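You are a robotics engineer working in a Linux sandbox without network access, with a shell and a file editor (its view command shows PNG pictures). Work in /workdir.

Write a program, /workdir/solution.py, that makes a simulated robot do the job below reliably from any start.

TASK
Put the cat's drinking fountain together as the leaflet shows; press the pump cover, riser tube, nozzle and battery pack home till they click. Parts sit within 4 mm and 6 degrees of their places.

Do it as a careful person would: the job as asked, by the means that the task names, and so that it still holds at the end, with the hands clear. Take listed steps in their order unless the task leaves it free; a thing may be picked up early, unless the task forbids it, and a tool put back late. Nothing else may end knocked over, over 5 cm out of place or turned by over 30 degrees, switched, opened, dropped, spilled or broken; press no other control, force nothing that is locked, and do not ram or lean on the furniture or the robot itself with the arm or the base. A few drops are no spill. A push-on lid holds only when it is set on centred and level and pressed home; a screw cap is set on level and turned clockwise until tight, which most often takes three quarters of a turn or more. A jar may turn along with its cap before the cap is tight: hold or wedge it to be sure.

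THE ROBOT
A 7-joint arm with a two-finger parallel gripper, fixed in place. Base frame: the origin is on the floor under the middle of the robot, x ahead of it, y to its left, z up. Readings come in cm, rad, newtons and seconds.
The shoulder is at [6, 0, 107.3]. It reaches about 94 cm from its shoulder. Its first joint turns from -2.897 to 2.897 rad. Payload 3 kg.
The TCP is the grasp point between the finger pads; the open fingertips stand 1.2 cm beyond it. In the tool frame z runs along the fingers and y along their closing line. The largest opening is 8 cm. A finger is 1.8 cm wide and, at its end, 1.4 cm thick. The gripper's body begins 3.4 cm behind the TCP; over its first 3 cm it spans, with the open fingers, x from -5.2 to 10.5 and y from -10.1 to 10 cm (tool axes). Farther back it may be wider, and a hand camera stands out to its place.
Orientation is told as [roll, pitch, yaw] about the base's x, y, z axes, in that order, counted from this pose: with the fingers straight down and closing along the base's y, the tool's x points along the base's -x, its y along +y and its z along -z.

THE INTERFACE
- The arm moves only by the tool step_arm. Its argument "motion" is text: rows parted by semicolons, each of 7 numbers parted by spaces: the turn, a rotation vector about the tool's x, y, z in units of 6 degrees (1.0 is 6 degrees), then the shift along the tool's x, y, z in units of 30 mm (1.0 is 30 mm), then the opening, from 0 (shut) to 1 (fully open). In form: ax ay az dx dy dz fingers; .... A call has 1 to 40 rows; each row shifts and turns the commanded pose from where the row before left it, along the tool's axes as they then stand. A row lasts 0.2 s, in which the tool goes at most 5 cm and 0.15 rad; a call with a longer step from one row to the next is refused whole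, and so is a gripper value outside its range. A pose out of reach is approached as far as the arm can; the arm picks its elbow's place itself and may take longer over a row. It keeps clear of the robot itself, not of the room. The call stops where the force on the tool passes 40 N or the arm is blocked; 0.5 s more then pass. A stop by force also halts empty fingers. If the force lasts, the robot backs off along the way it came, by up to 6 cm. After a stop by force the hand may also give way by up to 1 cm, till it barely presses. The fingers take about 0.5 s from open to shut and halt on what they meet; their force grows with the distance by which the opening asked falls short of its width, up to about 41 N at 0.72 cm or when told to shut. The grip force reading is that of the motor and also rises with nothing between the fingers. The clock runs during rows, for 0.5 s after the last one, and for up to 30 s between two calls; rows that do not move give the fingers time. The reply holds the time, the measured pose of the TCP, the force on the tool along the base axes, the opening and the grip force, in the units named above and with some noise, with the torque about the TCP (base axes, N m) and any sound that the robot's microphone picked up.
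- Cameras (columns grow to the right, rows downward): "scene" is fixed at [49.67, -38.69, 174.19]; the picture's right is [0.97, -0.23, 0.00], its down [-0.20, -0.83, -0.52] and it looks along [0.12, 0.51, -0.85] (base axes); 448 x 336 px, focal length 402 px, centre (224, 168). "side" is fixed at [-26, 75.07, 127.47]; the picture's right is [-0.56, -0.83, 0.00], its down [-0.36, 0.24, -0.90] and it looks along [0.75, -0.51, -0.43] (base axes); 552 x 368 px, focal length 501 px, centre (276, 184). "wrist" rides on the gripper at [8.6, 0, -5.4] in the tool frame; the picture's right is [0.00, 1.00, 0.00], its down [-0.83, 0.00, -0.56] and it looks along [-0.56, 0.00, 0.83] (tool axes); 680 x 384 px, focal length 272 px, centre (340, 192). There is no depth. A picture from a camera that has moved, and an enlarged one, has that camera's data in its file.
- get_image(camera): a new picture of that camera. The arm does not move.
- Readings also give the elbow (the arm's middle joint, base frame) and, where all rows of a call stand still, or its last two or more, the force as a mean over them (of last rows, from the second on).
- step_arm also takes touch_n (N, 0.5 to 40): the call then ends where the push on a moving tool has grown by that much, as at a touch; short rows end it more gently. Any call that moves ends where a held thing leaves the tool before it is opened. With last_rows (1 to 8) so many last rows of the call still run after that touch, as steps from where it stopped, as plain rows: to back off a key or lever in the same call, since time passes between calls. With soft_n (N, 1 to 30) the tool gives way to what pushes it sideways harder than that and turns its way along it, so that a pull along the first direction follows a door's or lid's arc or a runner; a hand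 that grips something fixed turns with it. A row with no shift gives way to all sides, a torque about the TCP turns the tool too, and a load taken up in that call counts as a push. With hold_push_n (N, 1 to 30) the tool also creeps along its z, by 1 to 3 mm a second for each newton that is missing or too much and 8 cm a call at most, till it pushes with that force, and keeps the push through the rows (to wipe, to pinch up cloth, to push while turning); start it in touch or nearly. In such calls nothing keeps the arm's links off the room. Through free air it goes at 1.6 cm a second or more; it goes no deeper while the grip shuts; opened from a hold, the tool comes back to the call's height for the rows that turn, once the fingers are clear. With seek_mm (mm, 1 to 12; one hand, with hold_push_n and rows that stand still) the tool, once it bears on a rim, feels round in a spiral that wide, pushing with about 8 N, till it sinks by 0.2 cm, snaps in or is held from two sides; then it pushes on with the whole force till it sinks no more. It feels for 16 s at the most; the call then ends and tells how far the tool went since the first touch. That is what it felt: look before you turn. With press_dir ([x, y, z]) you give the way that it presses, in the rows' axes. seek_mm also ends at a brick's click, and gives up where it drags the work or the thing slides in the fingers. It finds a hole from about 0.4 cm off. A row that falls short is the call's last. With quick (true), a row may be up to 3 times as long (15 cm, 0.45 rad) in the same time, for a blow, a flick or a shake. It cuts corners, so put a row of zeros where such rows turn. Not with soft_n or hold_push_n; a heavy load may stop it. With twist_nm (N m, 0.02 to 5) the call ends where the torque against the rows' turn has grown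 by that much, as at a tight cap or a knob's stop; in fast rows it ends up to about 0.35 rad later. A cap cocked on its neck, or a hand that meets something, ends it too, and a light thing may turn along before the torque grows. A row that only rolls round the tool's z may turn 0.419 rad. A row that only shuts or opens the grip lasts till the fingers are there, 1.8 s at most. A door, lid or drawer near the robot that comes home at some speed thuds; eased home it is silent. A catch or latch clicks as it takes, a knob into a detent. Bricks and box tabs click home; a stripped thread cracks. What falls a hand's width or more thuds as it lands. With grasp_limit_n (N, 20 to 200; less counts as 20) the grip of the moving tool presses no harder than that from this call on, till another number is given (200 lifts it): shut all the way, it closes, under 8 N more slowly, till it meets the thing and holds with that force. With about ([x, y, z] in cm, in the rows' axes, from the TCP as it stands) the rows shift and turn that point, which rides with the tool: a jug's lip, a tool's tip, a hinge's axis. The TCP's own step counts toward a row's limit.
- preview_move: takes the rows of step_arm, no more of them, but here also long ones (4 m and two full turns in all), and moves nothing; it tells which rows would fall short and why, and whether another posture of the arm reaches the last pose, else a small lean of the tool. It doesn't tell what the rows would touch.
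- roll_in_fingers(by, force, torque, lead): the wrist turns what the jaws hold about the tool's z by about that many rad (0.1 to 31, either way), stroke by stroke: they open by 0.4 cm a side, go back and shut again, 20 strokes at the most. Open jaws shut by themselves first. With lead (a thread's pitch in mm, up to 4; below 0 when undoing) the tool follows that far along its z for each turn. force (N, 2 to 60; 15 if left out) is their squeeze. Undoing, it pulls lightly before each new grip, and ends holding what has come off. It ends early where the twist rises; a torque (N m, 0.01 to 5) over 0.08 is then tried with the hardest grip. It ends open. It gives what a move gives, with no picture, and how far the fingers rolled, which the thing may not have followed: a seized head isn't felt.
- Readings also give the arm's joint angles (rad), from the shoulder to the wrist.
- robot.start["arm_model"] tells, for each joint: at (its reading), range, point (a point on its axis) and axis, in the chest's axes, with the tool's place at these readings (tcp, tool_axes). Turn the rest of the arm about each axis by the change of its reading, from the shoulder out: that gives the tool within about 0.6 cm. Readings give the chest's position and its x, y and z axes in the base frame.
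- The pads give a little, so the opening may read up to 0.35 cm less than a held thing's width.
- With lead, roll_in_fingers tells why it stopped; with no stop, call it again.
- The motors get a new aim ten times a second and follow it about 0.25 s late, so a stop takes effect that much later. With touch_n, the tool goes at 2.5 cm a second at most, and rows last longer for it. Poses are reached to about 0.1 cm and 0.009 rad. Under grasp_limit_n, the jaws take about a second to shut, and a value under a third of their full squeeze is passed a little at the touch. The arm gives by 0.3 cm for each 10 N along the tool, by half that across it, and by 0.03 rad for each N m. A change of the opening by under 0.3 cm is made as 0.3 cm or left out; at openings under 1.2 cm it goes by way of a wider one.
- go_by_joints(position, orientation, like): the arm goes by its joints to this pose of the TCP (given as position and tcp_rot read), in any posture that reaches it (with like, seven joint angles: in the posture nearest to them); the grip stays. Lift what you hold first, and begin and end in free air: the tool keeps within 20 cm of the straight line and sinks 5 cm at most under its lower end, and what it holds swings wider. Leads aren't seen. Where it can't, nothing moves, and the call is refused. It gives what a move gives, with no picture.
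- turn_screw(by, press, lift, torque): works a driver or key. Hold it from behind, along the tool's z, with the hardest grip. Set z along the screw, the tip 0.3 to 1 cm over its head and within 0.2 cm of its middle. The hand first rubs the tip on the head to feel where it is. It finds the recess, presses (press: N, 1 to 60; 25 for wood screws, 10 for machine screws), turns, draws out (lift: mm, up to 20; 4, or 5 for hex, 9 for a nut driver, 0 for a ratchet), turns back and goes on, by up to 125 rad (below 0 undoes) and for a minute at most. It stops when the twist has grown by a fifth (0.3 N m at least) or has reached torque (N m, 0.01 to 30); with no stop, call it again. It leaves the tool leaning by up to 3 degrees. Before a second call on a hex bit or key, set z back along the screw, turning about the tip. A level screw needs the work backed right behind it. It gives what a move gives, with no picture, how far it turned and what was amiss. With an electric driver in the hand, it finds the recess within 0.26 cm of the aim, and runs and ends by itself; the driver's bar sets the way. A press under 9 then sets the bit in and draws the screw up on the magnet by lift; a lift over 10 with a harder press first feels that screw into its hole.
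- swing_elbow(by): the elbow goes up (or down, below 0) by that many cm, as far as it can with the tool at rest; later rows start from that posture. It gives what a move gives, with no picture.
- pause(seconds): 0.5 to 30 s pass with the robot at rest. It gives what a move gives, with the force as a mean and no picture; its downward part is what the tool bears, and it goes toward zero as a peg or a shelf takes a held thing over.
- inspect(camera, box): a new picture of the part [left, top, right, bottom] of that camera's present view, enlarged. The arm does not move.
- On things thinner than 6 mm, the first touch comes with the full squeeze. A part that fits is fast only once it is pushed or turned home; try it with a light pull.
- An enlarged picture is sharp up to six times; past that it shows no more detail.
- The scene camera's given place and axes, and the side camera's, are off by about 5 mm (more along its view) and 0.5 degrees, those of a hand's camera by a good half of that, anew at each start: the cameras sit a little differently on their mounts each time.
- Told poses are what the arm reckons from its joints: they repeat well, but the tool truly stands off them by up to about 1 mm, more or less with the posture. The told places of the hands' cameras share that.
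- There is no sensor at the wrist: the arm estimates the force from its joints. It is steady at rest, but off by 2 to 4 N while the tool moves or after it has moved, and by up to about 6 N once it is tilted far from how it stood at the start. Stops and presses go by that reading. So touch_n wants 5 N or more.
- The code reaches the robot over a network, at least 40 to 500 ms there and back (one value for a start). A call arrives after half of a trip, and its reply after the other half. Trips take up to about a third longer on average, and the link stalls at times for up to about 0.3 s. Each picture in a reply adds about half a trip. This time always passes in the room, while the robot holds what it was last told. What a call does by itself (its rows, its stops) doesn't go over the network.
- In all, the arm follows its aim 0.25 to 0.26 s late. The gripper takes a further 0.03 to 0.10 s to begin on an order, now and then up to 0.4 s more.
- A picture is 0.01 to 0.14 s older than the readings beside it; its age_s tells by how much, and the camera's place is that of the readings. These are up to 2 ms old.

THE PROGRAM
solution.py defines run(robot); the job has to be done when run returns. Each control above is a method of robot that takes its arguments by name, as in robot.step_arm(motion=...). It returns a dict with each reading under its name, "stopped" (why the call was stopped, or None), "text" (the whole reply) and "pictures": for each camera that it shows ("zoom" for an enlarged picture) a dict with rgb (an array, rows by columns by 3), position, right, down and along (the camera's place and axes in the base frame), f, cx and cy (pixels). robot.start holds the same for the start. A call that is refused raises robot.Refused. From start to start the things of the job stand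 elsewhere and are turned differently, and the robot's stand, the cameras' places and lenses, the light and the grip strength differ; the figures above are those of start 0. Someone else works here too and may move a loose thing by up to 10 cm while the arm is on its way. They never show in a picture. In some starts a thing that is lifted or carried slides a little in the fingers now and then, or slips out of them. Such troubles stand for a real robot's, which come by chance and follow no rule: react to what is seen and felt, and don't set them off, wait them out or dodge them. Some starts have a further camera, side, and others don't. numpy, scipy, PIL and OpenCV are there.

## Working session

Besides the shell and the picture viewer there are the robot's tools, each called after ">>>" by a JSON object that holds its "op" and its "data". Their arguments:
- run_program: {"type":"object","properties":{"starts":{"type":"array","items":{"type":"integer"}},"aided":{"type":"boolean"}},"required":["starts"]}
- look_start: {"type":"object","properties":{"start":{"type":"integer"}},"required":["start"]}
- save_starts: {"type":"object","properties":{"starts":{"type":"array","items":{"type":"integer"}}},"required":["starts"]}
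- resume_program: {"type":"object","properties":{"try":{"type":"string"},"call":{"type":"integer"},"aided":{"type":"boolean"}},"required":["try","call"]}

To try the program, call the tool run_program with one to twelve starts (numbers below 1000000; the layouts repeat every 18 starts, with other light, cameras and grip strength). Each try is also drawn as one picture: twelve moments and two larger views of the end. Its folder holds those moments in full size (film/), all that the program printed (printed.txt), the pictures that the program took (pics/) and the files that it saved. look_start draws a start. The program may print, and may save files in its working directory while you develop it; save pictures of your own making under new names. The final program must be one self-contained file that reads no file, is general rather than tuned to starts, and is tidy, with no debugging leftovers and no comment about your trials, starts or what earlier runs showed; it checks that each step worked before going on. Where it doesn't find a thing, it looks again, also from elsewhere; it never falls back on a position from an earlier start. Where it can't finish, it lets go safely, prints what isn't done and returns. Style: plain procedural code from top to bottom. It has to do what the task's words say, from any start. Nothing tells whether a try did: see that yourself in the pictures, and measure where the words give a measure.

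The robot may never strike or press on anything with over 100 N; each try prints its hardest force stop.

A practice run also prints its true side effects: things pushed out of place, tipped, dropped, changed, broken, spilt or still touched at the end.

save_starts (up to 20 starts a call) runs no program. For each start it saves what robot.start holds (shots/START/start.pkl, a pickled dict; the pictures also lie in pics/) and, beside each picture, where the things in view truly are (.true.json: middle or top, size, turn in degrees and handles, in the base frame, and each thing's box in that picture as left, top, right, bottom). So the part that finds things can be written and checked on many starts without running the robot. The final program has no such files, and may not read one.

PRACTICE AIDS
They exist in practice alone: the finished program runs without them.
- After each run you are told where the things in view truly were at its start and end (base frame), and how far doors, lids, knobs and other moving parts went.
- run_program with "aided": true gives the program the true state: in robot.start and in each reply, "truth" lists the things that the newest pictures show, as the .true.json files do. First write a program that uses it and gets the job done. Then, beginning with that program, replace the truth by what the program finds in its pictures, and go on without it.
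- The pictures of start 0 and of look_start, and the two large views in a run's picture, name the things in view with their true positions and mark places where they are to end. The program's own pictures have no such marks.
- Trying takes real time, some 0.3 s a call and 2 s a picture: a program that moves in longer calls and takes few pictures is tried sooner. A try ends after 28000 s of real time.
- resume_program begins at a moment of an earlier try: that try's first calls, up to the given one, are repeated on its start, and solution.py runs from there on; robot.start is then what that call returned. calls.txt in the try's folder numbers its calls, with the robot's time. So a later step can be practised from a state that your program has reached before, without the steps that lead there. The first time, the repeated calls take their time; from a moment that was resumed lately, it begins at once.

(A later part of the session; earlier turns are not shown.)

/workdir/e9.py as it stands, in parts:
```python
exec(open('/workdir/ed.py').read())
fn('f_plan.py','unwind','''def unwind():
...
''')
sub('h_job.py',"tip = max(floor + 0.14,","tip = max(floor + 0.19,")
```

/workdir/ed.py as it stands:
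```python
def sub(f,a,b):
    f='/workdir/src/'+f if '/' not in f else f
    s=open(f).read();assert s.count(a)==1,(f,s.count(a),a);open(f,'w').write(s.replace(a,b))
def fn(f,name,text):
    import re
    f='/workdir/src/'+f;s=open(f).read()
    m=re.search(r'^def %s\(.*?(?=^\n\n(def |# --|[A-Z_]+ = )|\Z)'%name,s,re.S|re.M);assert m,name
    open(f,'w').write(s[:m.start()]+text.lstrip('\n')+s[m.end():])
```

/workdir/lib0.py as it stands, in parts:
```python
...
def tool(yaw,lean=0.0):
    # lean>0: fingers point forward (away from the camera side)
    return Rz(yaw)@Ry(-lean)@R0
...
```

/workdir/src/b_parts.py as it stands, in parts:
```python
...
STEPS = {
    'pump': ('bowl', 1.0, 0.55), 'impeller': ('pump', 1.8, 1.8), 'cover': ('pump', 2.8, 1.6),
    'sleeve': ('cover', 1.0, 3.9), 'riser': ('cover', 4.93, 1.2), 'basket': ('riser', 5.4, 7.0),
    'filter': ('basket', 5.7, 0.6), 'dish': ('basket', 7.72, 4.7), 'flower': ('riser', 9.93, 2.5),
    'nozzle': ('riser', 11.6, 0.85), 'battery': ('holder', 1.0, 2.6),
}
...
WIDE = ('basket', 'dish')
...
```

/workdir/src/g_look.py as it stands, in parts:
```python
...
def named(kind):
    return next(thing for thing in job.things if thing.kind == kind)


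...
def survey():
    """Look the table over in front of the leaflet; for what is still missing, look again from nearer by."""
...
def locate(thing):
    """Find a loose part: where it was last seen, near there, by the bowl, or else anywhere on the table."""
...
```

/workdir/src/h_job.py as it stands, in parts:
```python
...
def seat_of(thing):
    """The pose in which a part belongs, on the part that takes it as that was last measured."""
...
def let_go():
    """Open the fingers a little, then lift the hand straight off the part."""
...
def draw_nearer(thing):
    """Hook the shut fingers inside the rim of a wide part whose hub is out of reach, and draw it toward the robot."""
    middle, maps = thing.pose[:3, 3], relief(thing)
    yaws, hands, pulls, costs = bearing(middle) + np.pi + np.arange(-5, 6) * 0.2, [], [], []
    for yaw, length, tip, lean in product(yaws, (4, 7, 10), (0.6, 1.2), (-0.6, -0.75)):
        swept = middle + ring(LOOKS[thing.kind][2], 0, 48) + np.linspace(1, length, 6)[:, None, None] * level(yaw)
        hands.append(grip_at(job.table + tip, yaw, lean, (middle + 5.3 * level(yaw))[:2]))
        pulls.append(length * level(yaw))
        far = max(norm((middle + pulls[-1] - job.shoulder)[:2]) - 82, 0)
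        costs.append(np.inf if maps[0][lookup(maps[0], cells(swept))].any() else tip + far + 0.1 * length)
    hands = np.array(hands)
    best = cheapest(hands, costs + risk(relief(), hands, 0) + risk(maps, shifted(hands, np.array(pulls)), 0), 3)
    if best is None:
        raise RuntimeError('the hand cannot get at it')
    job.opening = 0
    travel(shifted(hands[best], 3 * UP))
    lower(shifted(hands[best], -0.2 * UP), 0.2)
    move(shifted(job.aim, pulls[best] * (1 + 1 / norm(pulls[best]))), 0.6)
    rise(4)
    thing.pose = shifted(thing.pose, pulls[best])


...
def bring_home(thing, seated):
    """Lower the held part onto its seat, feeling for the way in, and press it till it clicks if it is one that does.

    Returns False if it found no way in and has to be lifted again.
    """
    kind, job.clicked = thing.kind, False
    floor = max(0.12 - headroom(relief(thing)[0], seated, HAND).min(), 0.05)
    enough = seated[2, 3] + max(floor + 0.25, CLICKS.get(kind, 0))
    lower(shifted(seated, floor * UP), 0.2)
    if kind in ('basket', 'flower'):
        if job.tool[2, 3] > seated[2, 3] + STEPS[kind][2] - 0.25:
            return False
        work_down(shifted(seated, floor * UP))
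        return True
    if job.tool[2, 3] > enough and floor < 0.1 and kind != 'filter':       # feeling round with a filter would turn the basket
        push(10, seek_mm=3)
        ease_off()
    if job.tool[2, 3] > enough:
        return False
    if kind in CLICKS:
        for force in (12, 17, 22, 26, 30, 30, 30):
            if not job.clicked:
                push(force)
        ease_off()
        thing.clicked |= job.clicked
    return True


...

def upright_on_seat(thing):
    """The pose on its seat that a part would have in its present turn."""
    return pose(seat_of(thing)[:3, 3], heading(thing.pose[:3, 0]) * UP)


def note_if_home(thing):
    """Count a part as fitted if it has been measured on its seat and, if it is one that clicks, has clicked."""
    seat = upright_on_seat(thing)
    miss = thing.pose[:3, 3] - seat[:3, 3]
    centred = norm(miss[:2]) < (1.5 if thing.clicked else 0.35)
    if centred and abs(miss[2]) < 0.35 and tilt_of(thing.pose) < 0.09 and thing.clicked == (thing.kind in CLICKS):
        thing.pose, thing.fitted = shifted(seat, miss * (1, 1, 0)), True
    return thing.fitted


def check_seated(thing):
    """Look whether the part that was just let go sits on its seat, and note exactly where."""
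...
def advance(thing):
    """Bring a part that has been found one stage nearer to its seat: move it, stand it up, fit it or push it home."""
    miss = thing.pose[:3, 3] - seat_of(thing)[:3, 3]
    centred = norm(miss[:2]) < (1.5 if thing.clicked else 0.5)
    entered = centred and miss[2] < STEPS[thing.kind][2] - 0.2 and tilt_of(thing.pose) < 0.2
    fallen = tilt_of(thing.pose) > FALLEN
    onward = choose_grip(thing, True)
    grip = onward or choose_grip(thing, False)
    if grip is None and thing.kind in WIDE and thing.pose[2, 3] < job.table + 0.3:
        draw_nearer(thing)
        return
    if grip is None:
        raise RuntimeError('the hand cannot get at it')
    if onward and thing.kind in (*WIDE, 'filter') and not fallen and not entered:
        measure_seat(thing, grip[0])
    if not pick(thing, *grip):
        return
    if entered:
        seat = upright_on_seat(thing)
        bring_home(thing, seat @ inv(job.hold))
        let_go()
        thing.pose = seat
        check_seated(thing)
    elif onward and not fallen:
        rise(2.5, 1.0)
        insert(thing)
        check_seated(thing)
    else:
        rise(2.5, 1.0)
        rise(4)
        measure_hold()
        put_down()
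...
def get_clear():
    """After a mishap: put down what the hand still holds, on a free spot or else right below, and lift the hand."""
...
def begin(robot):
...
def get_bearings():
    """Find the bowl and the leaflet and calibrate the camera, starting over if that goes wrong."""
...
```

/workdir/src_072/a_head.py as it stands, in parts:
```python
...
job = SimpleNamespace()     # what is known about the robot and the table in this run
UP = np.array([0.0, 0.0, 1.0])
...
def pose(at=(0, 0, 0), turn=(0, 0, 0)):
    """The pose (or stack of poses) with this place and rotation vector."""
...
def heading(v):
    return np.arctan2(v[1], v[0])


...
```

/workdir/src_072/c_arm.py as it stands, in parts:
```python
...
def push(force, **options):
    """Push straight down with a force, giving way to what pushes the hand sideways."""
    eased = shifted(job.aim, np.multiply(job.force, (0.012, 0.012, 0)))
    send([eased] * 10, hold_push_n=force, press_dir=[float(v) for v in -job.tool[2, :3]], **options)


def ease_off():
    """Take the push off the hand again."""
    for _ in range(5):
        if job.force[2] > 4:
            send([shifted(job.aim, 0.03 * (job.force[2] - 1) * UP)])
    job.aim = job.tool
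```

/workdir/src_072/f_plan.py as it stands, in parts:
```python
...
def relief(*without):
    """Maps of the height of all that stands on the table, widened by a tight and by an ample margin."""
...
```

```bash
cd /workdir && cp -r src src_075 && cat > e10.py <<'E'
exec(open('/workdir/ed.py').read())
sub('h_job.py','''    if job.tool[2, 3] > enough and floor < 0.1 and kind != 'filter':       # feeling round with a filter would turn the basket
        push(10, seek_mm=3)
        ease_off()
''','''    if job.tool[2, 3] > enough and floor < 0.1 and kind != 'filter':       # forcing a filter would turn the basket
        if job.tool[2, 3] > seated[2, 3] + 0.8:
            push(10, seek_mm=3)
        else:
            push(12)        # it is nearly in, and feeling round would drag what lies below
        ease_off()
''')
fn('h_job.py','upright_on_seat','''
def upright_on_seat(thing):
    """The pose on its seat that a part would have in its present turn.

    A part that reaches well into its seat cannot stand just beside it, so such a seat is taken to be where the part is.
    """
    place = seat_of(thing)[:3, 3]
    if STEPS[thing.kind][2] > 0.8 and norm((thing.pose[:3, 3] - place)[:2]) < 1.5:
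        place[:2] = thing.pose[:2, 3]
    return pose(place, heading(thing.pose[:3, 0]) * UP)
''')
sub('h_job.py','''    centred = norm(miss[:2]) < (1.5 if thing.clicked else 0.35)
    if centred and abs(miss[2]) < 0.35 and tilt_of''','''    if max(norm(miss[:2]), abs(miss[2])) < 0.35 and tilt_of''')
sub('h_job.py','''    miss = thing.pose[:3, 3] - seat_of(thing)[:3, 3]
    centred = norm(miss[:2]) < (1.5 if thing.clicked else 0.5)
    entered = centred and miss[2]''','''    miss = (thing.pose - upright_on_seat(thing))[:3, 3]
    entered = norm(miss[:2]) < 0.5 and miss[2]''')
sub('h_job.py','''    if entered:
        seat = upright_on_seat(thing)
        bring_home(thing, seat @ inv(job.hold))
        let_go()
        thing.pose = seat
        check_seated(thing)
''','''    seat = upright_on_seat(thing)
    if entered and (bring_home(thing, seat @ inv(job.hold)) or thing.clicked):
        let_go()
        thing.pose = seat
        check_seated(thing)
''')
E
python3 e10.py && python3 build.py && cat t_dn.py && cat x_upto.py && cat build.py
```

```text
1812 lines
exec(open('dev.py').read())
# how often is the pocket walled off, and what were the fits there
rows=[]
for r in (72,73,74):
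  for D in sorted(glob.glob('/workdir/runs/%03d_*'%r)):
    P=pickle.load(open(D+'/pics.pkl','rb'))
    for i,d in enumerate(P):
        if 'line_up' in d['where'] and d['held']=='filter' and len(d['fits'])>1:
            job.table=d['table'];job.things=[SimpleNamespace(kind=k,pose=T,fitted=f) for k,T,f in d['things']]
            th=SimpleNamespace(kind='filter')
            h=hidden(apply(seat_of(th),ring(2.3,.6)),d['pose'][:3,3],[(SHAPES['bowl'],named('bowl').pose)]).mean()
            rows.append((round(h,1),d['fits'][1]['q']))
rows=np.array(rows)
for h in np.unique(rows[:,0]): q=rows[rows[:,0]==h,1];print(h,len(q),q.min().round(2),np.median(q).round(2))
exec(open('t_pd.py').read().split("if __name__")[0].split('\n',1)[1])
d=pics('74.33')[66];job.shoulder=np.array([6,0,107.3]);job.table=d['table'];job.leaflet=d['leaflet']
job.things=[SimpleNamespace(kind=k,pose=T,fitted=f,mishaps=0) for k,T,f in d['things']];b=named('basket');b.pose=d['fits'][-1]['T']
def cheapest(h,c,l):
    o=np.argsort(c)[:4];print(np.isfinite(c).sum(),c[o],[hand_values(h[i]).round(2) for i in o[:2]])
for extra in (0,1.5,3):
    b.pose=shifted(d['fits'][-1]['T'],extra*level(bearing(b.pose[:3,3])))
    try: draw_nearer(b)
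    except RuntimeError: pass
def run(robot):
    begin(robot);get_bearings();survey()
    for thing in [t for t in job.things if t.kind in STEPS][:6]:
        if not fit_part(thing): break
import glob,sys,re
s=''.join(open(f).read() for f in sorted(glob.glob('/workdir/src/[a-z]_*.py')))
if 'final' not in sys.argv:
    for a in sys.argv[1:]: s+='\n\n'+open(a).read()
    names=[n for n in 'find_bowl calibrate survey locate measure choose_grip pick measure_hold put_down line_up insert press let_go check_seated advance get_clear overview check_bowl find_leaflet leaflet_in hunt examine pose_in colour_peaks confirm work_down bring_home find_flats measure_seat draw_nearer'.split() if 'def %s('%n in s]
    s+='\nWRAP=%r\n'%names+open('/workdir/dbg.py').read()
open('/workdir/solution.py','w').write(s);compile(s,'s','exec');print(len(s.splitlines()),'lines')
```

```bash
cd /workdir && cat > x_dn.py <<'E'
def run(robot):
    begin(robot);get_bearings();survey()
    for kind in WIDE:
        thing=named(kind);job.opening=8
        try:
            locate(thing);before=thing.pose[:3,3].copy()
            draw_nearer(thing);want=thing.pose[:3,3].copy();job.opening=8
            ok=locate(thing)
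            print(kind,'r %.0f'%norm((before-job.shoulder)[:2]),before.round(1),want.round(1),ok,thing.pose[:3,3].round(1))
        except RuntimeError as e: print(kind,e);get_clear()
E
python3 build.py x_dn.py
```

```text
1824 lines
```

>>> {"op": "run_program", "data": {"starts": [33,32,36], "aided": true}}

```text
start 33: the program ran to its end; ended at 108 s after 70 calls; force stops 0; side effects: none; picture: runs/076_start33/film.png
truly, at the start (base frame, cm): cat fountain bowl middle [42.2, 51.1, 78.2], turned -38.0 degrees; fountain pump middle [13.5, 47.5, 75.3], turned 5.0 degrees; impeller middle [46.9, 68.7, 75.3], turned -152.0 degrees; foam sleeve middle [7.9, 62.2, 75.7], turned -19.0 degrees; filter basket middle [25.5, 81.0, 75.7], turned -24.0 degrees; carbon filter middle [55.0, 22.1, 74.8], turned -50.0 degrees; carbon filter middle [42.5, 27.6, 74.8], turned -164.0 degrees; carbon filter middle [72.7, 17.2, 74.8], turned -75.0 degrees; steel drinking dish middle [81.4, 32.2, 75.1], turned 12.0 degrees; flower spout middle [53.4, 62.7, 74.8], turned -33.0 degrees; pump cover middle [31.1, 62.7, 75.6], turned 72.0 degrees; riser tube middle [26.0, 48.9, 74.9], turned -54.0 degrees; nozzle middle [30.4, 36.2, 74.8], turned 86.0 degrees; battery pack middle [59.1, 37.5, 75.0], turned -132.0 degrees
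truly, at the end (base frame, cm): cat fountain bowl middle [42.2, 51.1, 78.2], turned -38.0 degrees; fountain pump middle [13.5, 47.5, 75.3], turned 5.0 degrees; impeller middle [46.9, 68.7, 75.3], turned -152.0 degrees; foam sleeve middle [7.9, 62.2, 75.7], turned -19.0 degrees; filter basket middle [24.1, 77.9, 75.7], turned -24.0 degrees; carbon filter middle [55.0, 22.1, 74.8], turned -50.0 degrees; carbon filter middle [42.5, 27.6, 74.8], turned -164.0 degrees; carbon filter middle [72.7, 17.2, 74.8], turned -75.0 degrees; steel drinking dish middle [81.2, 32.4, 75.1], turned 12.0 degrees; flower spout middle [53.4, 62.7, 74.8], turned -33.0 degrees; pump cover middle [31.1, 62.7, 75.6], turned 72.0 degrees; riser tube middle [26.0, 48.9, 74.9], turned -54.0 degrees; nozzle middle [30.4, 36.2, 74.8], turned 86.0 degrees; battery pack middle [59.1, 37.5, 75.0], turned -132.0 degrees
basket r 83 [25.6 80.9 74.1] [23.9 77.3 74.1] True [24.2 77.9 74.1]
dish r 82 [81.5 32.1 74.1] [78.2 34.3 74.1] True [81.3 32.2 74.1]
calls 70 pics 21 cpu 12 t 107.0

start 32: the program ran to its end; ended at 101 s after 71 calls; force stops 0; side effects: none; picture: runs/076_start32/film.png
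truly, at the start (base frame, cm): cat fountain bowl middle [17.7, 59.9, 78.2], turned 86.0 degrees; fountain pump middle [7.1, 45.4, 75.3], turned 179.0 degrees; impeller middle [17.5, 42.5, 75.3], turned -91.0 degrees; foam sleeve middle [0.4, 57.9, 75.7], turned -119.0 degrees; filter basket middle [-18.3, 76.0, 75.7], turned 27.0 degrees; carbon filter middle [40.4, 47.3, 74.8], turned 76.0 degrees; carbon filter middle [31.3, 39.6, 74.8], turned -160.0 degrees; carbon filter middle [66.4, 61.2, 74.8], turned -70.0 degrees; steel drinking dish middle [46.7, 64.1, 75.1], turned 85.0 degrees; flower spout middle [63.8, 41.3, 74.8], turned 33.0 degrees; pump cover middle [0.3, 67.1, 75.6], turned 102.0 degrees; riser tube middle [10.3, 36.6, 74.9], turned 169.0 degrees; nozzle middle [25.1, 43.1, 74.8], turned 5.0 degrees; battery pack middle [50.6, 48.4, 75.0], turned 5.0 degrees
truly, at the end (base frame, cm): cat fountain bowl middle [17.7, 59.9, 78.2], turned 86.0 degrees; fountain pump middle [7.1, 45.4, 75.3], turned 179.0 degrees; impeller middle [17.5, 42.5, 75.3], turned -91.0 degrees; foam sleeve middle [0.4, 57.9, 75.7], turned -119.0 degrees; filter basket middle [-16.7, 73.1, 75.7], turned 26.0 degrees; carbon filter middle [40.4, 47.3, 74.8], turned 76.0 degrees; carbon filter middle [31.3, 39.6, 74.8], turned -160.0 degrees; carbon filter middle [66.4, 61.2, 74.8], turned -70.0 degrees; steel drinking dish middle [46.7, 64.1, 75.1], turned 85.0 degrees; flower spout middle [63.8, 41.3, 74.8], turned 33.0 degrees; pump cover middle [0.3, 67.1, 75.6], turned 102.0 degrees; riser tube middle [10.3, 36.6, 74.9], turned 169.0 degrees; nozzle middle [25.1, 43.1, 74.8], turned 5.0 degrees; battery pack middle [50.6, 48.4, 75.0], turned 5.0 degrees; fountain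 leaflet middle [21.9, 86.4, 87.3], turned -3.0 degrees
basket r 80 [-18.3  75.9  74.1] [-16.3  72.4  74.1] True [-16.6  73.   74.1]
dish r 76 [46.7 64.2 74.1] [45.3 60.4 74.1] True [46.7 64.1 74.1]
calls 71 pics 22 cpu 13 t 99.8

start 36: the program ran to its end; ended at 112 s after 93 calls; force stops 0; side effects: none; picture: runs/076_start36/film.png
truly, at the start (base frame, cm): cat fountain bowl middle [59.8, 24.7, 78.2], turned -45.0 degrees; fountain pump middle [46.7, 36.2, 75.3], turned 128.0 degrees; impeller middle [37.1, 40.9, 75.3], turned -83.0 degrees; foam sleeve middle [32.6, 49.0, 75.7], turned -138.0 degrees; filter basket middle [41.8, 59.5, 75.7], turned 44.0 degrees; carbon filter middle [49.4, 8.5, 74.8], turned 63.0 degrees; carbon filter middle [66.6, 0.6, 74.8], turned 65.0 degrees; carbon filter middle [70.5, 9.5, 74.8], turned -153.0 degrees; steel drinking dish middle [88.8, 14.0, 75.1], turned -29.0 degrees; flower spout middle [74.4, -5.2, 74.8], turned -25.0 degrees; pump cover middle [47.0, 16.8, 75.6], turned 134.0 degrees; riser tube middle [38.7, 21.7, 74.9], turned -172.0 degrees; nozzle middle [76.3, 27.5, 74.8], turned -49.0 degrees; battery pack middle [56.1, -2.9, 75.0], turned -145.0 degrees
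truly, at the end (base frame, cm): cat fountain bowl middle [59.8, 24.7, 78.2], turned -45.0 degrees; fountain pump middle [46.7, 36.2, 75.3], turned 128.0 degrees; impeller middle [37.1, 40.9, 75.3], turned -83.0 degrees; foam sleeve middle [32.6, 49.0, 75.7], turned -138.0 degrees; filter basket middle [38.7, 59.3, 75.7], turned 43.0 degrees; carbon filter middle [49.4, 8.5, 74.8], turned 63.0 degrees; carbon filter middle [66.6, 0.6, 74.8], turned 65.0 degrees; carbon filter middle [70.5, 9.5, 74.8], turned -153.0 degrees; steel drinking dish middle [88.7, 14.0, 75.1], turned -29.0 degrees; flower spout middle [74.4, -5.2, 74.8], turned -25.0 degrees; pump cover middle [47.0, 16.8, 75.6], turned 134.0 degrees; riser tube middle [38.7, 21.7, 74.9], turned -172.0 degrees; nozzle middle [76.3, 27.5, 74.8], turned -49.0 degrees; battery pack middle [56.1, -2.9, 75.0], turned -145.0 degrees; fountain leaflet middle [77.9, 50.8, 87.3], turned -46.0 degrees
basket r 69 [41.9 59.5 74. ] [37.9 59.4 74. ] True [38.7 59.3 74. ]
dish r 84 [88.9 14.  74. ] [85.2 15.7 74. ] True [88.8 14.  74. ]
calls 93 pics 30 cpu 21 t 110.8
```

```bash
cd /workdir && for s in 33 32 36; do awk '/>draw_nearer/{p=1;n=0} p{print; n++} />locate/{p=0}' runs/076_start$s/log.txt | sed -e 's/ Q .*//' | cut -c1-200; done; grep -n "def fingers" -A8 src/*.py
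```

```text
  41   50.6 >draw_nearer basket
  43   58.5  step 24  [23.29, 75.99, 79.52] [0.005, 0.749, -2.0] F [0.7, 0.5, 1.0] w 0.0 20.9   
  44   62.5  step 16 {'touch_n': 6} [23.27, 75.97, 76.46] [0.003, 0.747, -2.005] F [-2.1, 1.3, 0.2] w 0.0 20.9   
  45   65.3  step 9  [21.15, 71.39, 76.57] [0.003, 0.751, -2.005] F [-0.8, 0.8, 3.6] w 0.0 20.6   
  46   66.6  step 2  [21.14, 71.38, 80.45] [0.003, 0.749, -2.005] F [-1.3, 0.6, 0.8] w 0.0 21.2   
  46   66.6 >locate basket
  59   85.8 >draw_nearer dish
  61   92.2  step 18  [77.08, 35.19, 79.68] [0.003, 0.752, 2.551] F [-0.9, -1.4, -0.4] w 0.0 21.3   
  62   96.4  step 17 {'touch_n': 6} [77.06, 35.22, 76.42] [0.0, 0.75, 2.546] F [-2.9, -1.7, 1.4] w 0.0 21.1   
  63   98.9  step 9  [72.92, 38.03, 76.44] [-0.002, 0.752, 2.546] F [-1.4, -0.9, 0.5] w 0.0 21.9   
  64  100.1  step 2  [72.81, 38.02, 80.3] [0.0, 0.75, 2.548] F [-1.6, -1.2, 0.8] w 0.0 21.3   
  65  101.1  step 1  [72.98, 38.03, 80.58] [0.0, 0.75, 2.538] F [-1.0, -1.3, -0.5] w 0.0 21.1   
  66  102.1  step 1  [72.86, 37.92, 80.47] [0.0, 0.751, 2.548] F [-2.4, -1.7, 0.4] w 0.0 21.0   
  66  102.1 >locate dish
  41   43.1 >draw_nearer basket
  43   50.7  step 27  [-15.66, 71.21, 79.62] [0.001, 0.749, -1.056] F [1.0, -1.0, 0.3] w 0.0 20.9   
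  44   54.5  step 16 {'touch_n': 6} [-15.62, 71.22, 76.37] [0.0, 0.749, -1.06] F [0.8, -1.3, -1.3] w 0.0 20.5   
  45   56.9  step 9  [-13.14, 66.83, 76.5] [0.0, 0.749, -1.061] F [-0.2, 0.6, 3.3] w 0.0 20.3   
  46   57.8  step 2  [-13.17, 66.8, 80.34] [0.0, 0.747, -1.061] F [1.4, -1.9, -2.1] w 0.0 20.9   
  46   57.8 >locate basket
  58   75.6 >draw_nearer dish
  60   83.0  step 27  [44.85, 59.19, 79.59] [0.005, 0.607, -1.932] F [2.3, -2.3, -0.6] w 0.0 19.8   
  61   86.7  step 16 {'touch_n': 6} [44.83, 59.14, 76.45] [0.002, 0.607, -1.937] F [2.7, -1.8, 0.9] w 0.0 20.6   
  62   89.2  step 9  [43.05, 54.49, 76.44] [0.004, 0.607, -1.937] F [2.4, -0.7, -1.8] w 0.0 20.7   
  63   90.3  step 2  [43.02, 54.53, 80.48] [0.005, 0.602, -1.93] F [2.2, -0.9, -1.5] w 0.0 20.8   
  63   90.3 >locate dish
  65   64.5 >draw_nearer basket
  67   70.1  step 17  [36.51, 59.39, 80.92] [0.002, 0.602, -3.114] F [-0.7, 1.9, 1.6] w 0.0 24.9   
  68   70.9  step 1  [36.51, 59.37, 79.7] [0.002, 0.602, -3.114] F [-2.2, 1.0, 0.2] w 0.0 24.2   
  69   74.6  step 16 {'touch_n': 6} [36.54, 59.33, 76.59] [0.002, 0.6, -3.114] F [-2.2, 1.9, 2.2] w 0.0 24.9   
  70   77.0  step 9  [31.51, 59.28, 76.61] [0.002, 0.602, -3.114] F [0.9, 0.7, 1.6] w 0.0 24.4   
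  71   78.0  step 2  [31.54, 59.24, 80.5] [0.002, 0.6, -3.114] F [-1.9, 0.6, -0.3] w 0.0 24.5   
  71   78.0 >locate basket
  80   88.8 >draw_nearer dish
  82   95.1  step 21  [83.9, 16.31, 79.77] [0.0, 0.753, 2.712] F [-1.8, 0.8, 1.2] w 0.0 25.1   
  83   99.0  step 17 {'touch_n': 6} [83.96, 16.24, 76.51] [-0.002, 0.754, 2.709] F [-2.2, 2.6, 1.7] w 0.0 24.6   
  84  101.4  step 9  [79.33, 18.39, 76.46] [-0.002, 0.754, 2.709] F [-0.4, 2.2, -0.2] w 0.0 24.9   
  85  102.4  step 2  [79.32, 18.35, 80.38] [-0.002, 0.752, 2.711] F [-2.3, 2.6, 1.0] w 0.0 24.9   
  85  102.4 >locate dish
src/d_vision.py:44:def fingers(width):
src/d_vision.py-45-    """Boxes round the two fingers, as pairs of corners in the tool's frame."""
src/d_vision.py-46-    steps = ((-0.03, 1.5, -0.7, 1.2), (0.25, 2.1, -1.6, -0.7), (0.6, 2.8, -3.6, -1.6))
src/d_vision.py-47-    return np.sort([((-1, side * (width / 2 + near), low), (1, side * (width / 2 + far), high))
src/d_vision.py-48-                    for side in (-1, 1) for near, far, low, high in steps], axis=1)
src/d_vision.py-49-
src/d_vision.py-50-
src/d_vision.py-51-def hidden(points, eye, things):
src/d_vision.py-52-    """Which of these points the things, given as (shape, pose), hide from the eye."""
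```

```bash
cd /workdir && cat > e10.py <<'E'
exec(open('/workdir/ed.py').read())
sub('h_job.py','''    middle, maps = thing.pose[:3, 3], relief(thing)
''','''    middle, maps, tip = thing.pose[:3, 3], relief(thing), 0.55 if thing.kind == 'dish' else 1.1
''')
sub('h_job.py','for yaw, length, tip, lean in product(yaws, (4, 7, 10), (0.6, 1.2), (-0.6, -0.75)):','for yaw, length, lean in product(yaws, (4, 7, 10), (-0.6, -0.75)):')
sub('h_job.py','else tip + far + 0.1 * length)','else far + 0.1 * length)')
E
python3 e10.py && sed -i 's/for kind in WIDE:/for kind in WIDE[1:]:/' x_dn.py && python3 build.py x_dn.py
```

```text
1824 lines
```

>>> {"op": "run_program", "data": {"starts": [33,36], "aided": true}}

```text
start 33: the program ran to its end; ended at 69 s after 50 calls; force stops 0; side effects: none; picture: runs/077_start33/film.png
truly, at the start (base frame, cm): cat fountain bowl middle [42.2, 51.1, 78.2], turned -38.0 degrees; fountain pump middle [13.5, 47.5, 75.3], turned 5.0 degrees; impeller middle [46.9, 68.7, 75.3], turned -152.0 degrees; foam sleeve middle [7.9, 62.2, 75.7], turned -19.0 degrees; filter basket middle [25.5, 81.0, 75.7], turned -24.0 degrees; carbon filter middle [55.0, 22.1, 74.8], turned -50.0 degrees; carbon filter middle [42.5, 27.6, 74.8], turned -164.0 degrees; carbon filter middle [72.7, 17.2, 74.8], turned -75.0 degrees; steel drinking dish middle [81.4, 32.2, 75.1], turned 12.0 degrees; flower spout middle [53.4, 62.7, 74.8], turned -33.0 degrees; pump cover middle [31.1, 62.7, 75.6], turned 72.0 degrees; riser tube middle [26.0, 48.9, 74.9], turned -54.0 degrees; nozzle middle [30.4, 36.2, 74.8], turned 86.0 degrees; battery pack middle [59.1, 37.5, 75.0], turned -132.0 degrees
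truly, at the end (base frame, cm): cat fountain bowl middle [42.2, 51.1, 78.2], turned -38.0 degrees; fountain pump middle [13.5, 47.5, 75.3], turned 5.0 degrees; impeller middle [46.9, 68.7, 75.3], turned -152.0 degrees; foam sleeve middle [7.9, 62.2, 75.7], turned -19.0 degrees; filter basket middle [25.5, 81.0, 75.7], turned -24.0 degrees; carbon filter middle [55.0, 22.1, 74.8], turned -50.0 degrees; carbon filter middle [42.5, 27.6, 74.8], turned -164.0 degrees; carbon filter middle [72.7, 17.2, 74.8], turned -75.0 degrees; steel drinking dish middle [78.9, 33.9, 75.1], turned 11.0 degrees; flower spout middle [53.4, 62.7, 74.8], turned -33.0 degrees; pump cover middle [31.1, 62.7, 75.6], turned 72.0 degrees; riser tube middle [26.0, 48.9, 74.9], turned -54.0 degrees; nozzle middle [30.4, 36.2, 74.8], turned 86.0 degrees; battery pack middle [59.1, 37.5, 75.0], turned -132.0 degrees
dish r 82 [81.5 32.1 74. ] [78.2 34.3 74. ] True [79.  33.7 74. ]
calls 50 pics 17 cpu 9 t 68.0

start 36: the program ran to its end; ended at 62 s after 51 calls; force stops 0; side effects: none; picture: runs/077_start36/film.png
truly, at the start (base frame, cm): cat fountain bowl middle [59.8, 24.7, 78.2], turned -45.0 degrees; fountain pump middle [46.7, 36.2, 75.3], turned 128.0 degrees; impeller middle [37.1, 40.9, 75.3], turned -83.0 degrees; foam sleeve middle [32.6, 49.0, 75.7], turned -138.0 degrees; filter basket middle [41.8, 59.5, 75.7], turned 44.0 degrees; carbon filter middle [49.4, 8.5, 74.8], turned 63.0 degrees; carbon filter middle [66.6, 0.6, 74.8], turned 65.0 degrees; carbon filter middle [70.5, 9.5, 74.8], turned -153.0 degrees; steel drinking dish middle [88.8, 14.0, 75.1], turned -29.0 degrees; flower spout middle [74.4, -5.2, 74.8], turned -25.0 degrees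; pump cover middle [47.0, 16.8, 75.6], turned 134.0 degrees; riser tube middle [38.7, 21.7, 74.9], turned -172.0 degrees; nozzle middle [76.3, 27.5, 74.8], turned -49.0 degrees; battery pack middle [56.1, -2.9, 75.0], turned -145.0 degrees
truly, at the end (base frame, cm): cat fountain bowl middle [59.8, 24.7, 78.2], turned -45.0 degrees; fountain pump middle [46.7, 36.2, 75.3], turned 128.0 degrees; impeller middle [37.1, 40.9, 75.3], turned -83.0 degrees; foam sleeve middle [32.6, 49.0, 75.7], turned -138.0 degrees; filter basket middle [41.8, 59.5, 75.7], turned 44.0 degrees; carbon filter middle [49.4, 8.5, 74.8], turned 63.0 degrees; carbon filter middle [66.6, 0.6, 74.8], turned 65.0 degrees; carbon filter middle [70.5, 9.5, 74.8], turned -153.0 degrees; steel drinking dish middle [85.9, 15.3, 75.1], turned -29.0 degrees; flower spout middle [74.4, -5.2, 74.8], turned -25.0 degrees; pump cover middle [47.0, 16.8, 75.6], turned 134.0 degrees; riser tube middle [38.7, 21.7, 74.9], turned -172.0 degrees; nozzle middle [76.3, 27.5, 74.8], turned -49.0 degrees; battery pack middle [56.1, -2.9, 75.0], turned -145.0 degrees; fountain leaflet middle [77.9, 50.8, 87.3], turned -46.0 degrees
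dish r 84 [88.9 14.  74. ] [85.2 15.7 74. ] True [86.  15.3 74. ]
calls 51 pics 17 cpu 10 t 61.2
```

```bash
cd /workdir && python3 build.py
```

```text
1812 lines
```

>>> {"op": "run_program", "data": {"starts": [40,41,42,43,44,45,46,47], "aided": true}}

```text
start 40: the program ran to its end; ended at 678 s after 533 calls; force stops 0; side effects: none; picture: runs/078_start40/film.png
truly, at the start (base frame, cm): cat fountain bowl middle [11.3, 58.8, 78.2], turned 7.0 degrees; fountain pump middle [41.1, 52.0, 75.3], turned 2.0 degrees; impeller middle [30.5, 48.8, 75.3], turned -179.0 degrees; foam sleeve middle [21.7, 43.3, 75.7], turned -109.0 degrees; filter basket middle [-13.4, 61.8, 75.7], turned 123.0 degrees; carbon filter middle [36.9, 67.4, 74.8], turned -93.0 degrees; carbon filter middle [40.8, 45.9, 74.8], turned 17.0 degrees; carbon filter middle [65.5, 45.2, 74.8], turned 106.0 degrees; steel drinking dish middle [58.1, 65.8, 75.1], turned 4.0 degrees; flower spout middle [50.3, 40.8, 74.8], turned -78.0 degrees; pump cover middle [-6.6, 38.6, 75.6], turned -18.0 degrees; riser tube middle [7.0, 37.6, 74.9], turned 151.0 degrees; nozzle middle [42.1, 35.5, 74.8], turned -9.0 degrees; battery pack middle [71.2, 59.1, 75.0], turned 87.0 degrees; small drying block middle [4.5, 42.8, 74.8], turned 0.0 degrees
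truly, at the end (base frame, cm): cat fountain bowl middle [11.3, 58.8, 78.2], turned 7.0 degrees; fountain pump middle [9.5, 58.6, 76.3], turned 25.0 degrees; impeller middle [9.5, 58.7, 77.1], turned -153.0 degrees; foam sleeve middle [9.5, 58.6, 76.7], turned -107.0 degrees; filter basket middle [9.5, 58.7, 81.1], turned 127.0 degrees; carbon filter middle [9.0, 63.1, 80.5], turned -55.0 degrees; carbon filter middle [13.6, 57.0, 80.5], turned -66.0 degrees; carbon filter middle [5.8, 56.1, 80.6], turned -67.0 degrees; steel drinking dish middle [9.4, 58.7, 82.8], turned 53.0 degrees; flower spout middle [9.5, 58.7, 84.7], turned -41.0 degrees; pump cover middle [9.5, 58.6, 78.4], turned -41.0 degrees; riser tube middle [9.5, 58.6, 82.7], turned 69.0 degrees; nozzle middle [9.5, 58.6, 86.5], turned 28.0 degrees; battery pack middle [19.9, 59.8, 78.1], turned 7.0 degrees; fountain leaflet middle [25.2, 84.3, 87.3], turned -2.0 degrees; small drying block middle [4.5, 42.8, 74.8], turned 0.0 degrees
The fountain is put together.
calls 533 pics 114 cpu 82 t 677.5

start 41: the program ran to its end; ended at 955 s after 668 calls; force stops 0; side effects: none; picture: runs/078_start41/film.png
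truly, at the start (base frame, cm): cat fountain bowl middle [21.6, 55.9, 78.2], turned 1.0 degrees; fountain pump middle [17.9, 42.4, 75.3], turned 31.0 degrees; impeller middle [3.2, 39.1, 75.3], turned -96.0 degrees; foam sleeve middle [12.4, 70.3, 75.7], turned -76.0 degrees; filter basket middle [-16.8, 61.2, 75.7], turned 119.0 degrees; carbon filter middle [38.7, 38.1, 74.8], turned 40.0 degrees; carbon filter middle [25.4, 35.7, 74.8], turned 10.0 degrees; carbon filter middle [49.7, 40.2, 74.8], turned -93.0 degrees; steel drinking dish middle [60.8, 56.8, 75.1], turned -65.0 degrees; flower spout middle [-0.2, 59.3, 74.8], turned -125.0 degrees; pump cover middle [8.5, 35.1, 75.6], turned 171.0 degrees; riser tube middle [4.9, 47.2, 74.9], turned -50.0 degrees; nozzle middle [53.4, 34.8, 74.8], turned -154.0 degrees; battery pack middle [64.4, 36.4, 75.0], turned 100.0 degrees; small drying block middle [-5.5, 42.8, 74.8], turned 0.0 degrees
truly, at the end (base frame, cm): cat fountain bowl middle [21.6, 55.9, 78.2], turned 1.0 degrees; fountain pump middle [19.8, 55.8, 76.3], turned -148.0 degrees; foam sleeve middle [19.8, 55.9, 76.7], turned -58.0 degrees; filter basket middle [19.9, 55.8, 81.1], turned 123.0 degrees; carbon filter middle [23.9, 53.7, 80.5], turned -19.0 degrees; carbon filter middle [16.2, 53.3, 80.5], turned 27.0 degrees; steel drinking dish middle [19.9, 55.8, 82.8], turned -18.0 degrees; flower spout middle [19.9, 55.8, 84.7], turned -144.0 degrees; pump cover middle [19.8, 55.8, 78.4], turned 155.0 degrees; riser tube middle [19.9, 55.8, 82.7], turned 0.0 degrees; nozzle middle [19.9, 55.8, 86.5], turned -110.0 degrees; battery pack middle [30.2, 56.0, 78.1], turned -179.0 degrees; fountain leaflet middle [19.0, 85.7, 87.3], turned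 0.0 degrees; small drying block middle [-5.5, 42.8, 74.8], turned 0.0 degrees
The dish: it slipped out of the fingers.
The battery: it does not seem to sit home.
The fountain is put together.
calls 668 pics 138 cpu 120 t 954.9

start 42: the program ran to its end; ended at 812 s after 595 calls; force stops 0; side effects: none; picture: runs/078_start42/film.png
truly, at the start (base frame, cm): cat fountain bowl middle [26.0, 50.1, 78.2], turned -175.0 degrees; fountain pump middle [30.6, 33.8, 75.3], turned 39.0 degrees; impeller middle [-1.2, 55.0, 75.3], turned -53.0 degrees; foam sleeve middle [-0.6, 45.6, 75.7], turned 16.0 degrees; filter basket middle [-6.9, 73.5, 75.7], turned -168.0 degrees; carbon filter middle [45.3, 56.3, 74.8], turned -16.0 degrees; carbon filter middle [49.7, 32.2, 74.8], turned 164.0 degrees; carbon filter middle [41.9, 47.6, 74.8], turned -25.0 degrees; steel drinking dish middle [69.9, 51.7, 75.1], turned -103.0 degrees; flower spout middle [60.6, 33.5, 74.8], turned -132.0 degrees; pump cover middle [-15.4, 43.0, 75.6], turned 74.0 degrees; riser tube middle [8.8, 60.6, 74.9], turned -119.0 degrees; nozzle middle [54.2, 61.4, 74.8], turned -123.0 degrees; battery pack middle [39.9, 35.2, 75.0], turned 104.0 degrees; small drying block middle [4.5, 37.8, 74.8], turned 0.0 degrees; fountain leaflet middle [30.1, 80.2, 87.3], turned 3.0 degrees
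truly, at the end (base frame, cm): cat fountain bowl middle [26.0, 50.1, 78.2], turned -175.0 degrees; impeller middle [27.9, 50.2, 77.1], turned -86.0 degrees; foam sleeve middle [27.8, 50.2, 76.7], turned -27.0 degrees; filter basket middle [27.9, 50.2, 81.1], turned -175.0 degrees; carbon filter middle [23.9, 52.1, 80.7], turned -71.0 degrees; carbon filter middle [31.6, 52.9, 80.5], turned -3.0 degrees; steel drinking dish middle [27.9, 50.3, 82.8], turned -83.0 degrees; flower spout middle [27.9, 50.2, 84.7], turned -93.0 degrees; pump cover middle [27.8, 50.2, 78.4], turned 17.0 degrees; riser tube middle [27.8, 50.2, 82.7], turned 124.0 degrees; nozzle middle [27.8, 50.2, 86.5], turned -104.0 degrees; battery pack middle [17.4, 49.4, 78.1], turned 6.0 degrees; small drying block middle [4.5, 37.8, 74.8], turned 0.0 degrees; fountain leaflet middle [30.1, 80.2, 87.3], turned 3.0 degrees
The sleeve: it slipped out of the fingers.
The filter: it does not seem to sit home.
The fountain is put together.
calls 595 pics 130 cpu 120 t 811.6

start 43: the program ran to its end; ended at 680 s after 517 calls; force stops 0; side effects: none; picture: runs/078_start43/film.png
truly, at the start (base frame, cm): cat fountain bowl middle [55.2, 36.5, 78.2], turned 177.0 degrees; fountain pump middle [35.7, 52.1, 75.3], turned -17.0 degrees; impeller middle [38.1, 46.3, 75.3], turned 147.0 degrees; foam sleeve middle [32.3, 64.7, 75.7], turned -22.0 degrees; filter basket middle [60.9, 58.0, 75.7], turned 174.0 degrees; carbon filter middle [39.4, 13.4, 74.8], turned 3.0 degrees; carbon filter middle [39.4, 22.8, 74.8], turned -109.0 degrees; carbon filter middle [46.8, 13.3, 74.8], turned -22.0 degrees; steel drinking dish middle [68.9, -1.7, 75.1], turned -129.0 degrees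; flower spout middle [56.1, 20.6, 74.8], turned 69.0 degrees; pump cover middle [37.2, 32.0, 75.6], turned -166.0 degrees; riser tube middle [44.0, 53.0, 74.9], turned 67.0 degrees; nozzle middle [71.4, 25.9, 74.8], turned -59.0 degrees; battery pack middle [52.0, -6.9, 75.0], turned 94.0 degrees
truly, at the end (base frame, cm): cat fountain bowl middle [55.7, 35.8, 78.2], turned 175.0 degrees; fountain pump middle [57.5, 35.6, 76.3], turned -25.0 degrees; impeller middle [57.6, 35.6, 77.1], turned 162.0 degrees; foam sleeve middle [57.5, 35.7, 76.7], turned -58.0 degrees; filter basket middle [57.5, 35.5, 81.1], turned 176.0 degrees; carbon filter middle [57.2, 31.0, 80.5], turned -29.0 degrees; carbon filter middle [61.5, 37.6, 80.5], turned -115.0 degrees; carbon filter middle [53.7, 38.0, 80.5], turned 97.0 degrees; steel drinking dish middle [57.5, 35.5, 82.8], turned -94.0 degrees; flower spout middle [57.6, 35.5, 84.7], turned 51.0 degrees; pump cover middle [57.5, 35.6, 78.4], turned -160.0 degrees; riser tube middle [57.5, 35.6, 82.7], turned 64.0 degrees; nozzle middle [57.5, 35.6, 86.5], turned -18.0 degrees; battery pack middle [47.2, 36.6, 78.1], turned -6.0 degrees; small drying block middle [42.8, 60.5, 74.8], turned -90.0 degrees; fountain leaflet middle [87.1, 43.1, 87.3], turned -87.0 degrees
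The fountain is put together.
calls 517 pics 109 cpu 76 t 680.1

start 44: the program ran to its end; ended at 712 s after 543 calls; force stops 0; side effects: none; picture: runs/078_start44/film.png
truly, at the start (base frame, cm): cat fountain bowl middle [72.6, 22.7, 78.2], turned 179.0 degrees; fountain pump middle [61.7, 39.2, 75.3], turned 68.0 degrees; impeller middle [55.0, 33.8, 75.3], turned -166.0 degrees; foam sleeve middle [44.7, 57.7, 75.7], turned -77.0 degrees; filter basket middle [61.1, 63.9, 75.7], turned -74.0 degrees; carbon filter middle [77.7, 4.3, 74.8], turned -19.0 degrees; carbon filter middle [66.2, 8.5, 74.8], turned 121.0 degrees; carbon filter middle [59.9, -7.2, 74.8], turned 77.0 degrees; steel drinking dish middle [84.2, -12.5, 75.1], turned -97.0 degrees; flower spout middle [53.5, 11.4, 74.8], turned 0.0 degrees; pump cover middle [57.0, 23.1, 75.6], turned 151.0 degrees; riser tube middle [77.8, 36.6, 74.9], turned -175.0 degrees; nozzle middle [61.4, -18.7, 74.8], turned -39.0 degrees; battery pack middle [54.1, 2.3, 75.0], turned -71.0 degrees; small drying block middle [52.8, 50.5, 74.8], turned -90.0 degrees
truly, at the end (base frame, cm): cat fountain bowl middle [72.7, 22.7, 78.2], turned 179.0 degrees; fountain pump middle [74.5, 22.6, 76.3], turned 36.0 degrees; impeller middle [74.5, 22.6, 77.1], turned 178.0 degrees; foam sleeve middle [74.4, 22.6, 76.7], turned -121.0 degrees; filter basket middle [74.5, 22.5, 81.1], turned -65.0 degrees; carbon filter middle [74.2, 18.0, 80.5], turned 29.0 degrees; carbon filter middle [78.6, 24.4, 80.5], turned 106.0 degrees; carbon filter middle [70.9, 25.1, 80.5], turned -118.0 degrees; steel drinking dish middle [74.5, 22.5, 82.8], turned -68.0 degrees; flower spout middle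 [74.5, 22.6, 84.7], turned -31.0 degrees; pump cover middle [74.5, 22.6, 78.4], turned 134.0 degrees; riser tube middle [74.5, 22.6, 82.7], turned -2.0 degrees; nozzle middle [74.5, 22.6, 86.5], turned -9.0 degrees; battery pack middle [64.1, 22.9, 78.1], turned -1.0 degrees; fountain leaflet middle [96.6, 31.4, 87.3], turned -87.0 degrees; small drying block middle [52.8, 50.5, 74.8], turned -90.0 degrees
The fountain is put together.
calls 543 pics 114 cpu 78 t 711.8

start 45: the program ran to its end; ended at 760 s after 550 calls; force stops 0; side effects: none; picture: runs/078_start45/film.png
truly, at the start (base frame, cm): cat fountain bowl middle [58.9, -26.9, 78.2], turned -93.0 degrees; fountain pump middle [32.6, -14.1, 75.3], turned 125.0 degrees; impeller middle [29.2, 0.7, 75.3], turned 50.0 degrees; foam sleeve middle [42.1, 10.2, 75.7], turned 150.0 degrees; filter basket middle [60.1, -2.8, 75.7], turned -159.0 degrees; carbon filter middle [33.2, -38.6, 74.8], turned -101.0 degrees; carbon filter middle [32.0, -28.1, 74.8], turned -143.0 degrees; carbon filter middle [36.4, -58.9, 74.8], turned 70.0 degrees; steel drinking dish middle [61.7, -52.0, 75.1], turned -86.0 degrees; flower spout middle [32.0, -48.9, 74.8], turned -166.0 degrees; pump cover middle [43.9, -14.0, 75.6], turned 93.0 degrees; riser tube middle [40.6, 19.9, 74.9], turned 57.0 degrees; nozzle middle [44.7, -34.8, 74.8], turned -144.0 degrees; battery pack middle [41.5, -45.1, 75.0], turned -9.0 degrees; small drying block middle [37.8, 0.5, 74.8], turned -90.0 degrees
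truly, at the end (base frame, cm): cat fountain bowl middle [58.9, -26.9, 78.2], turned -93.0 degrees; fountain pump middle [59.1, -25.0, 76.3], turned 125.0 degrees; impeller middle [59.1, -25.0, 77.1], turned 30.0 degrees; foam sleeve middle [59.0, -25.0, 76.7], turned 117.0 degrees; filter basket middle [59.1, -25.0, 81.1], turned 147.0 degrees; carbon filter middle [57.2, -21.0, 80.6], turned 76.0 degrees; carbon filter middle [63.7, -25.2, 80.5], turned -101.0 degrees; carbon filter middle [56.7, -28.7, 80.7], turned 7.0 degrees; steel drinking dish middle [59.1, -25.0, 82.8], turned -59.0 degrees; flower spout middle [59.1, -25.0, 84.7], turned -153.0 degrees; pump cover middle [59.1, -25.0, 78.4], turned 77.0 degrees; riser tube middle [59.1, -25.0, 82.7], turned -32.0 degrees; nozzle middle [59.1, -25.0, 86.5], turned -161.0 degrees; battery pack middle [58.5, -35.5, 78.1], turned 87.0 degrees; fountain leaflet middle [83.0, -29.0, 87.3], turned -89.0 degrees
The fountain is put together.
calls 550 pics 116 cpu 102 t 759.5

start 46: the program ran to its end; ended at 839 s after 571 calls; force stops 1, the hardest at 40 N; side effects: none; picture: runs/078_start46/film.png
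truly, at the start (base frame, cm): cat fountain bowl middle [48.4, -27.4, 78.2], turned -97.0 degrees; fountain pump middle [63.6, -27.8, 75.3], turned 83.0 degrees; impeller middle [61.7, -7.3, 75.3], turned -50.0 degrees; foam sleeve middle [45.8, 17.3, 75.7], turned 9.0 degrees; filter basket middle [62.1, 10.8, 75.7], turned 38.0 degrees; carbon filter middle [33.8, -35.2, 74.8], turned 19.0 degrees; carbon filter middle [37.3, -44.2, 74.8], turned -56.0 degrees; carbon filter middle [42.5, -52.0, 74.8], turned -86.0 degrees; steel drinking dish middle [57.2, -60.9, 75.1], turned -84.0 degrees; flower spout middle [41.1, -59.8, 74.8], turned -48.0 degrees; pump cover middle [49.4, -4.8, 75.6], turned -49.0 degrees; riser tube middle [35.6, -13.0, 74.9], turned 90.0 degrees; nozzle middle [45.8, -76.5, 74.8], turned -106.0 degrees; battery pack middle [53.6, -43.7, 75.0], turned -25.0 degrees; small drying block middle [37.8, -4.5, 74.8], turned -90.0 degrees
truly, at the end (base frame, cm): cat fountain bowl middle [48.4, -27.4, 78.2], turned -97.0 degrees; fountain pump middle [48.7, -25.6, 76.3], turned -89.0 degrees; impeller middle [48.7, -25.6, 77.1], turned -67.0 degrees; foam sleeve middle [48.7, -25.7, 76.7], turned -55.0 degrees; filter basket middle [48.7, -25.6, 81.1], turned 22.0 degrees; carbon filter middle [53.2, -26.2, 80.5], turned 27.0 degrees; carbon filter middle [46.9, -21.4, 80.5], turned 118.0 degrees; carbon filter middle [46.1, -29.1, 80.5], turned -156.0 degrees; steel drinking dish middle [48.8, -25.6, 82.8], turned -61.0 degrees; flower spout middle [48.7, -25.6, 84.7], turned -25.0 degrees; pump cover middle [48.7, -25.6, 78.4], turned -89.0 degrees; riser tube middle [48.7, -25.6, 82.7], turned -37.0 degrees; nozzle middle [48.7, -25.6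, 86.5], turned -89.0 degrees; battery pack middle [47.3, -36.0, 78.1], turned 82.0 degrees; fountain leaflet middle [82.0, -29.8, 87.3], turned -86.0 degrees; small drying block middle [37.8, -4.5, 74.8], turned -90.0 degrees
The fountain is put together.
calls 571 pics 117 cpu 92 t 839.2

start 47: the program ran to its end; ended at 973 s after 607 calls; force stops 0; side effects: none; picture: runs/078_start47/film.png
truly, at the start (base frame, cm): cat fountain bowl middle [18.8, 56.8, 78.2], turned -93.0 degrees; fountain pump middle [-19.0, 42.5, 75.3], turned -164.0 degrees; impeller middle [-22.0, 48.6, 75.3], turned -129.0 degrees; foam sleeve middle [3.1, 59.9, 75.7], turned -168.0 degrees; filter basket middle [-16.6, 63.9, 75.7], turned 43.0 degrees; carbon filter middle [27.9, 77.0, 74.8], turned -112.0 degrees; carbon filter middle [58.1, 48.8, 74.8], turned 13.0 degrees; carbon filter middle [52.8, 38.8, 74.8], turned -157.0 degrees; steel drinking dish middle [45.6, 67.8, 75.1], turned 60.0 degrees; flower spout middle [68.8, 52.7, 74.8], turned -105.0 degrees; pump cover middle [0.8, 40.1, 75.6], turned -127.0 degrees; riser tube middle [-7.3, 42.5, 74.9], turned -152.0 degrees; nozzle middle [45.8, 48.6, 74.8], turned -90.0 degrees; battery pack middle [43.5, 42.1, 75.0], turned 75.0 degrees; small drying block middle [-5.5, 47.8, 74.8], turned 0.0 degrees
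truly, at the end (base frame, cm): cat fountain bowl middle [18.7, 56.8, 78.2], turned -93.0 degrees; fountain pump middle [18.8, 58.7, 76.3], turned -98.0 degrees; impeller middle [18.7, 58.7, 77.1], turned -159.0 degrees; foam sleeve middle [18.8, 58.7, 76.7], turned -109.0 degrees; filter basket middle [18.8, 58.6, 81.1], turned 30.0 degrees; carbon filter middle [16.6, 62.5, 80.5], turned 133.0 degrees; carbon filter middle [16.5, 54.6, 80.5], turned 19.0 degrees; steel drinking dish middle [18.8, 58.5, 82.8], turned 82.0 degrees; flower spout middle [18.8, 58.6, 84.7], turned -78.0 degrees; pump cover middle [18.8, 58.7, 78.4], turned -138.0 degrees; riser tube middle [18.8, 58.7, 82.7], turned 32.0 degrees; nozzle middle [18.8, 58.7, 86.5], turned -78.0 degrees; battery pack middle [18.3, 48.2, 78.1], turned 87.0 degrees; small drying block middle [-5.5, 47.8, 74.8], turned 0.0 degrees; fountain leaflet middle [17.6, 92.1, 87.3], turned 2.0 degrees
The pump: it is no longer where it was.
The fountain is put together.
calls 607 pics 129 cpu 111 t 972.6
```

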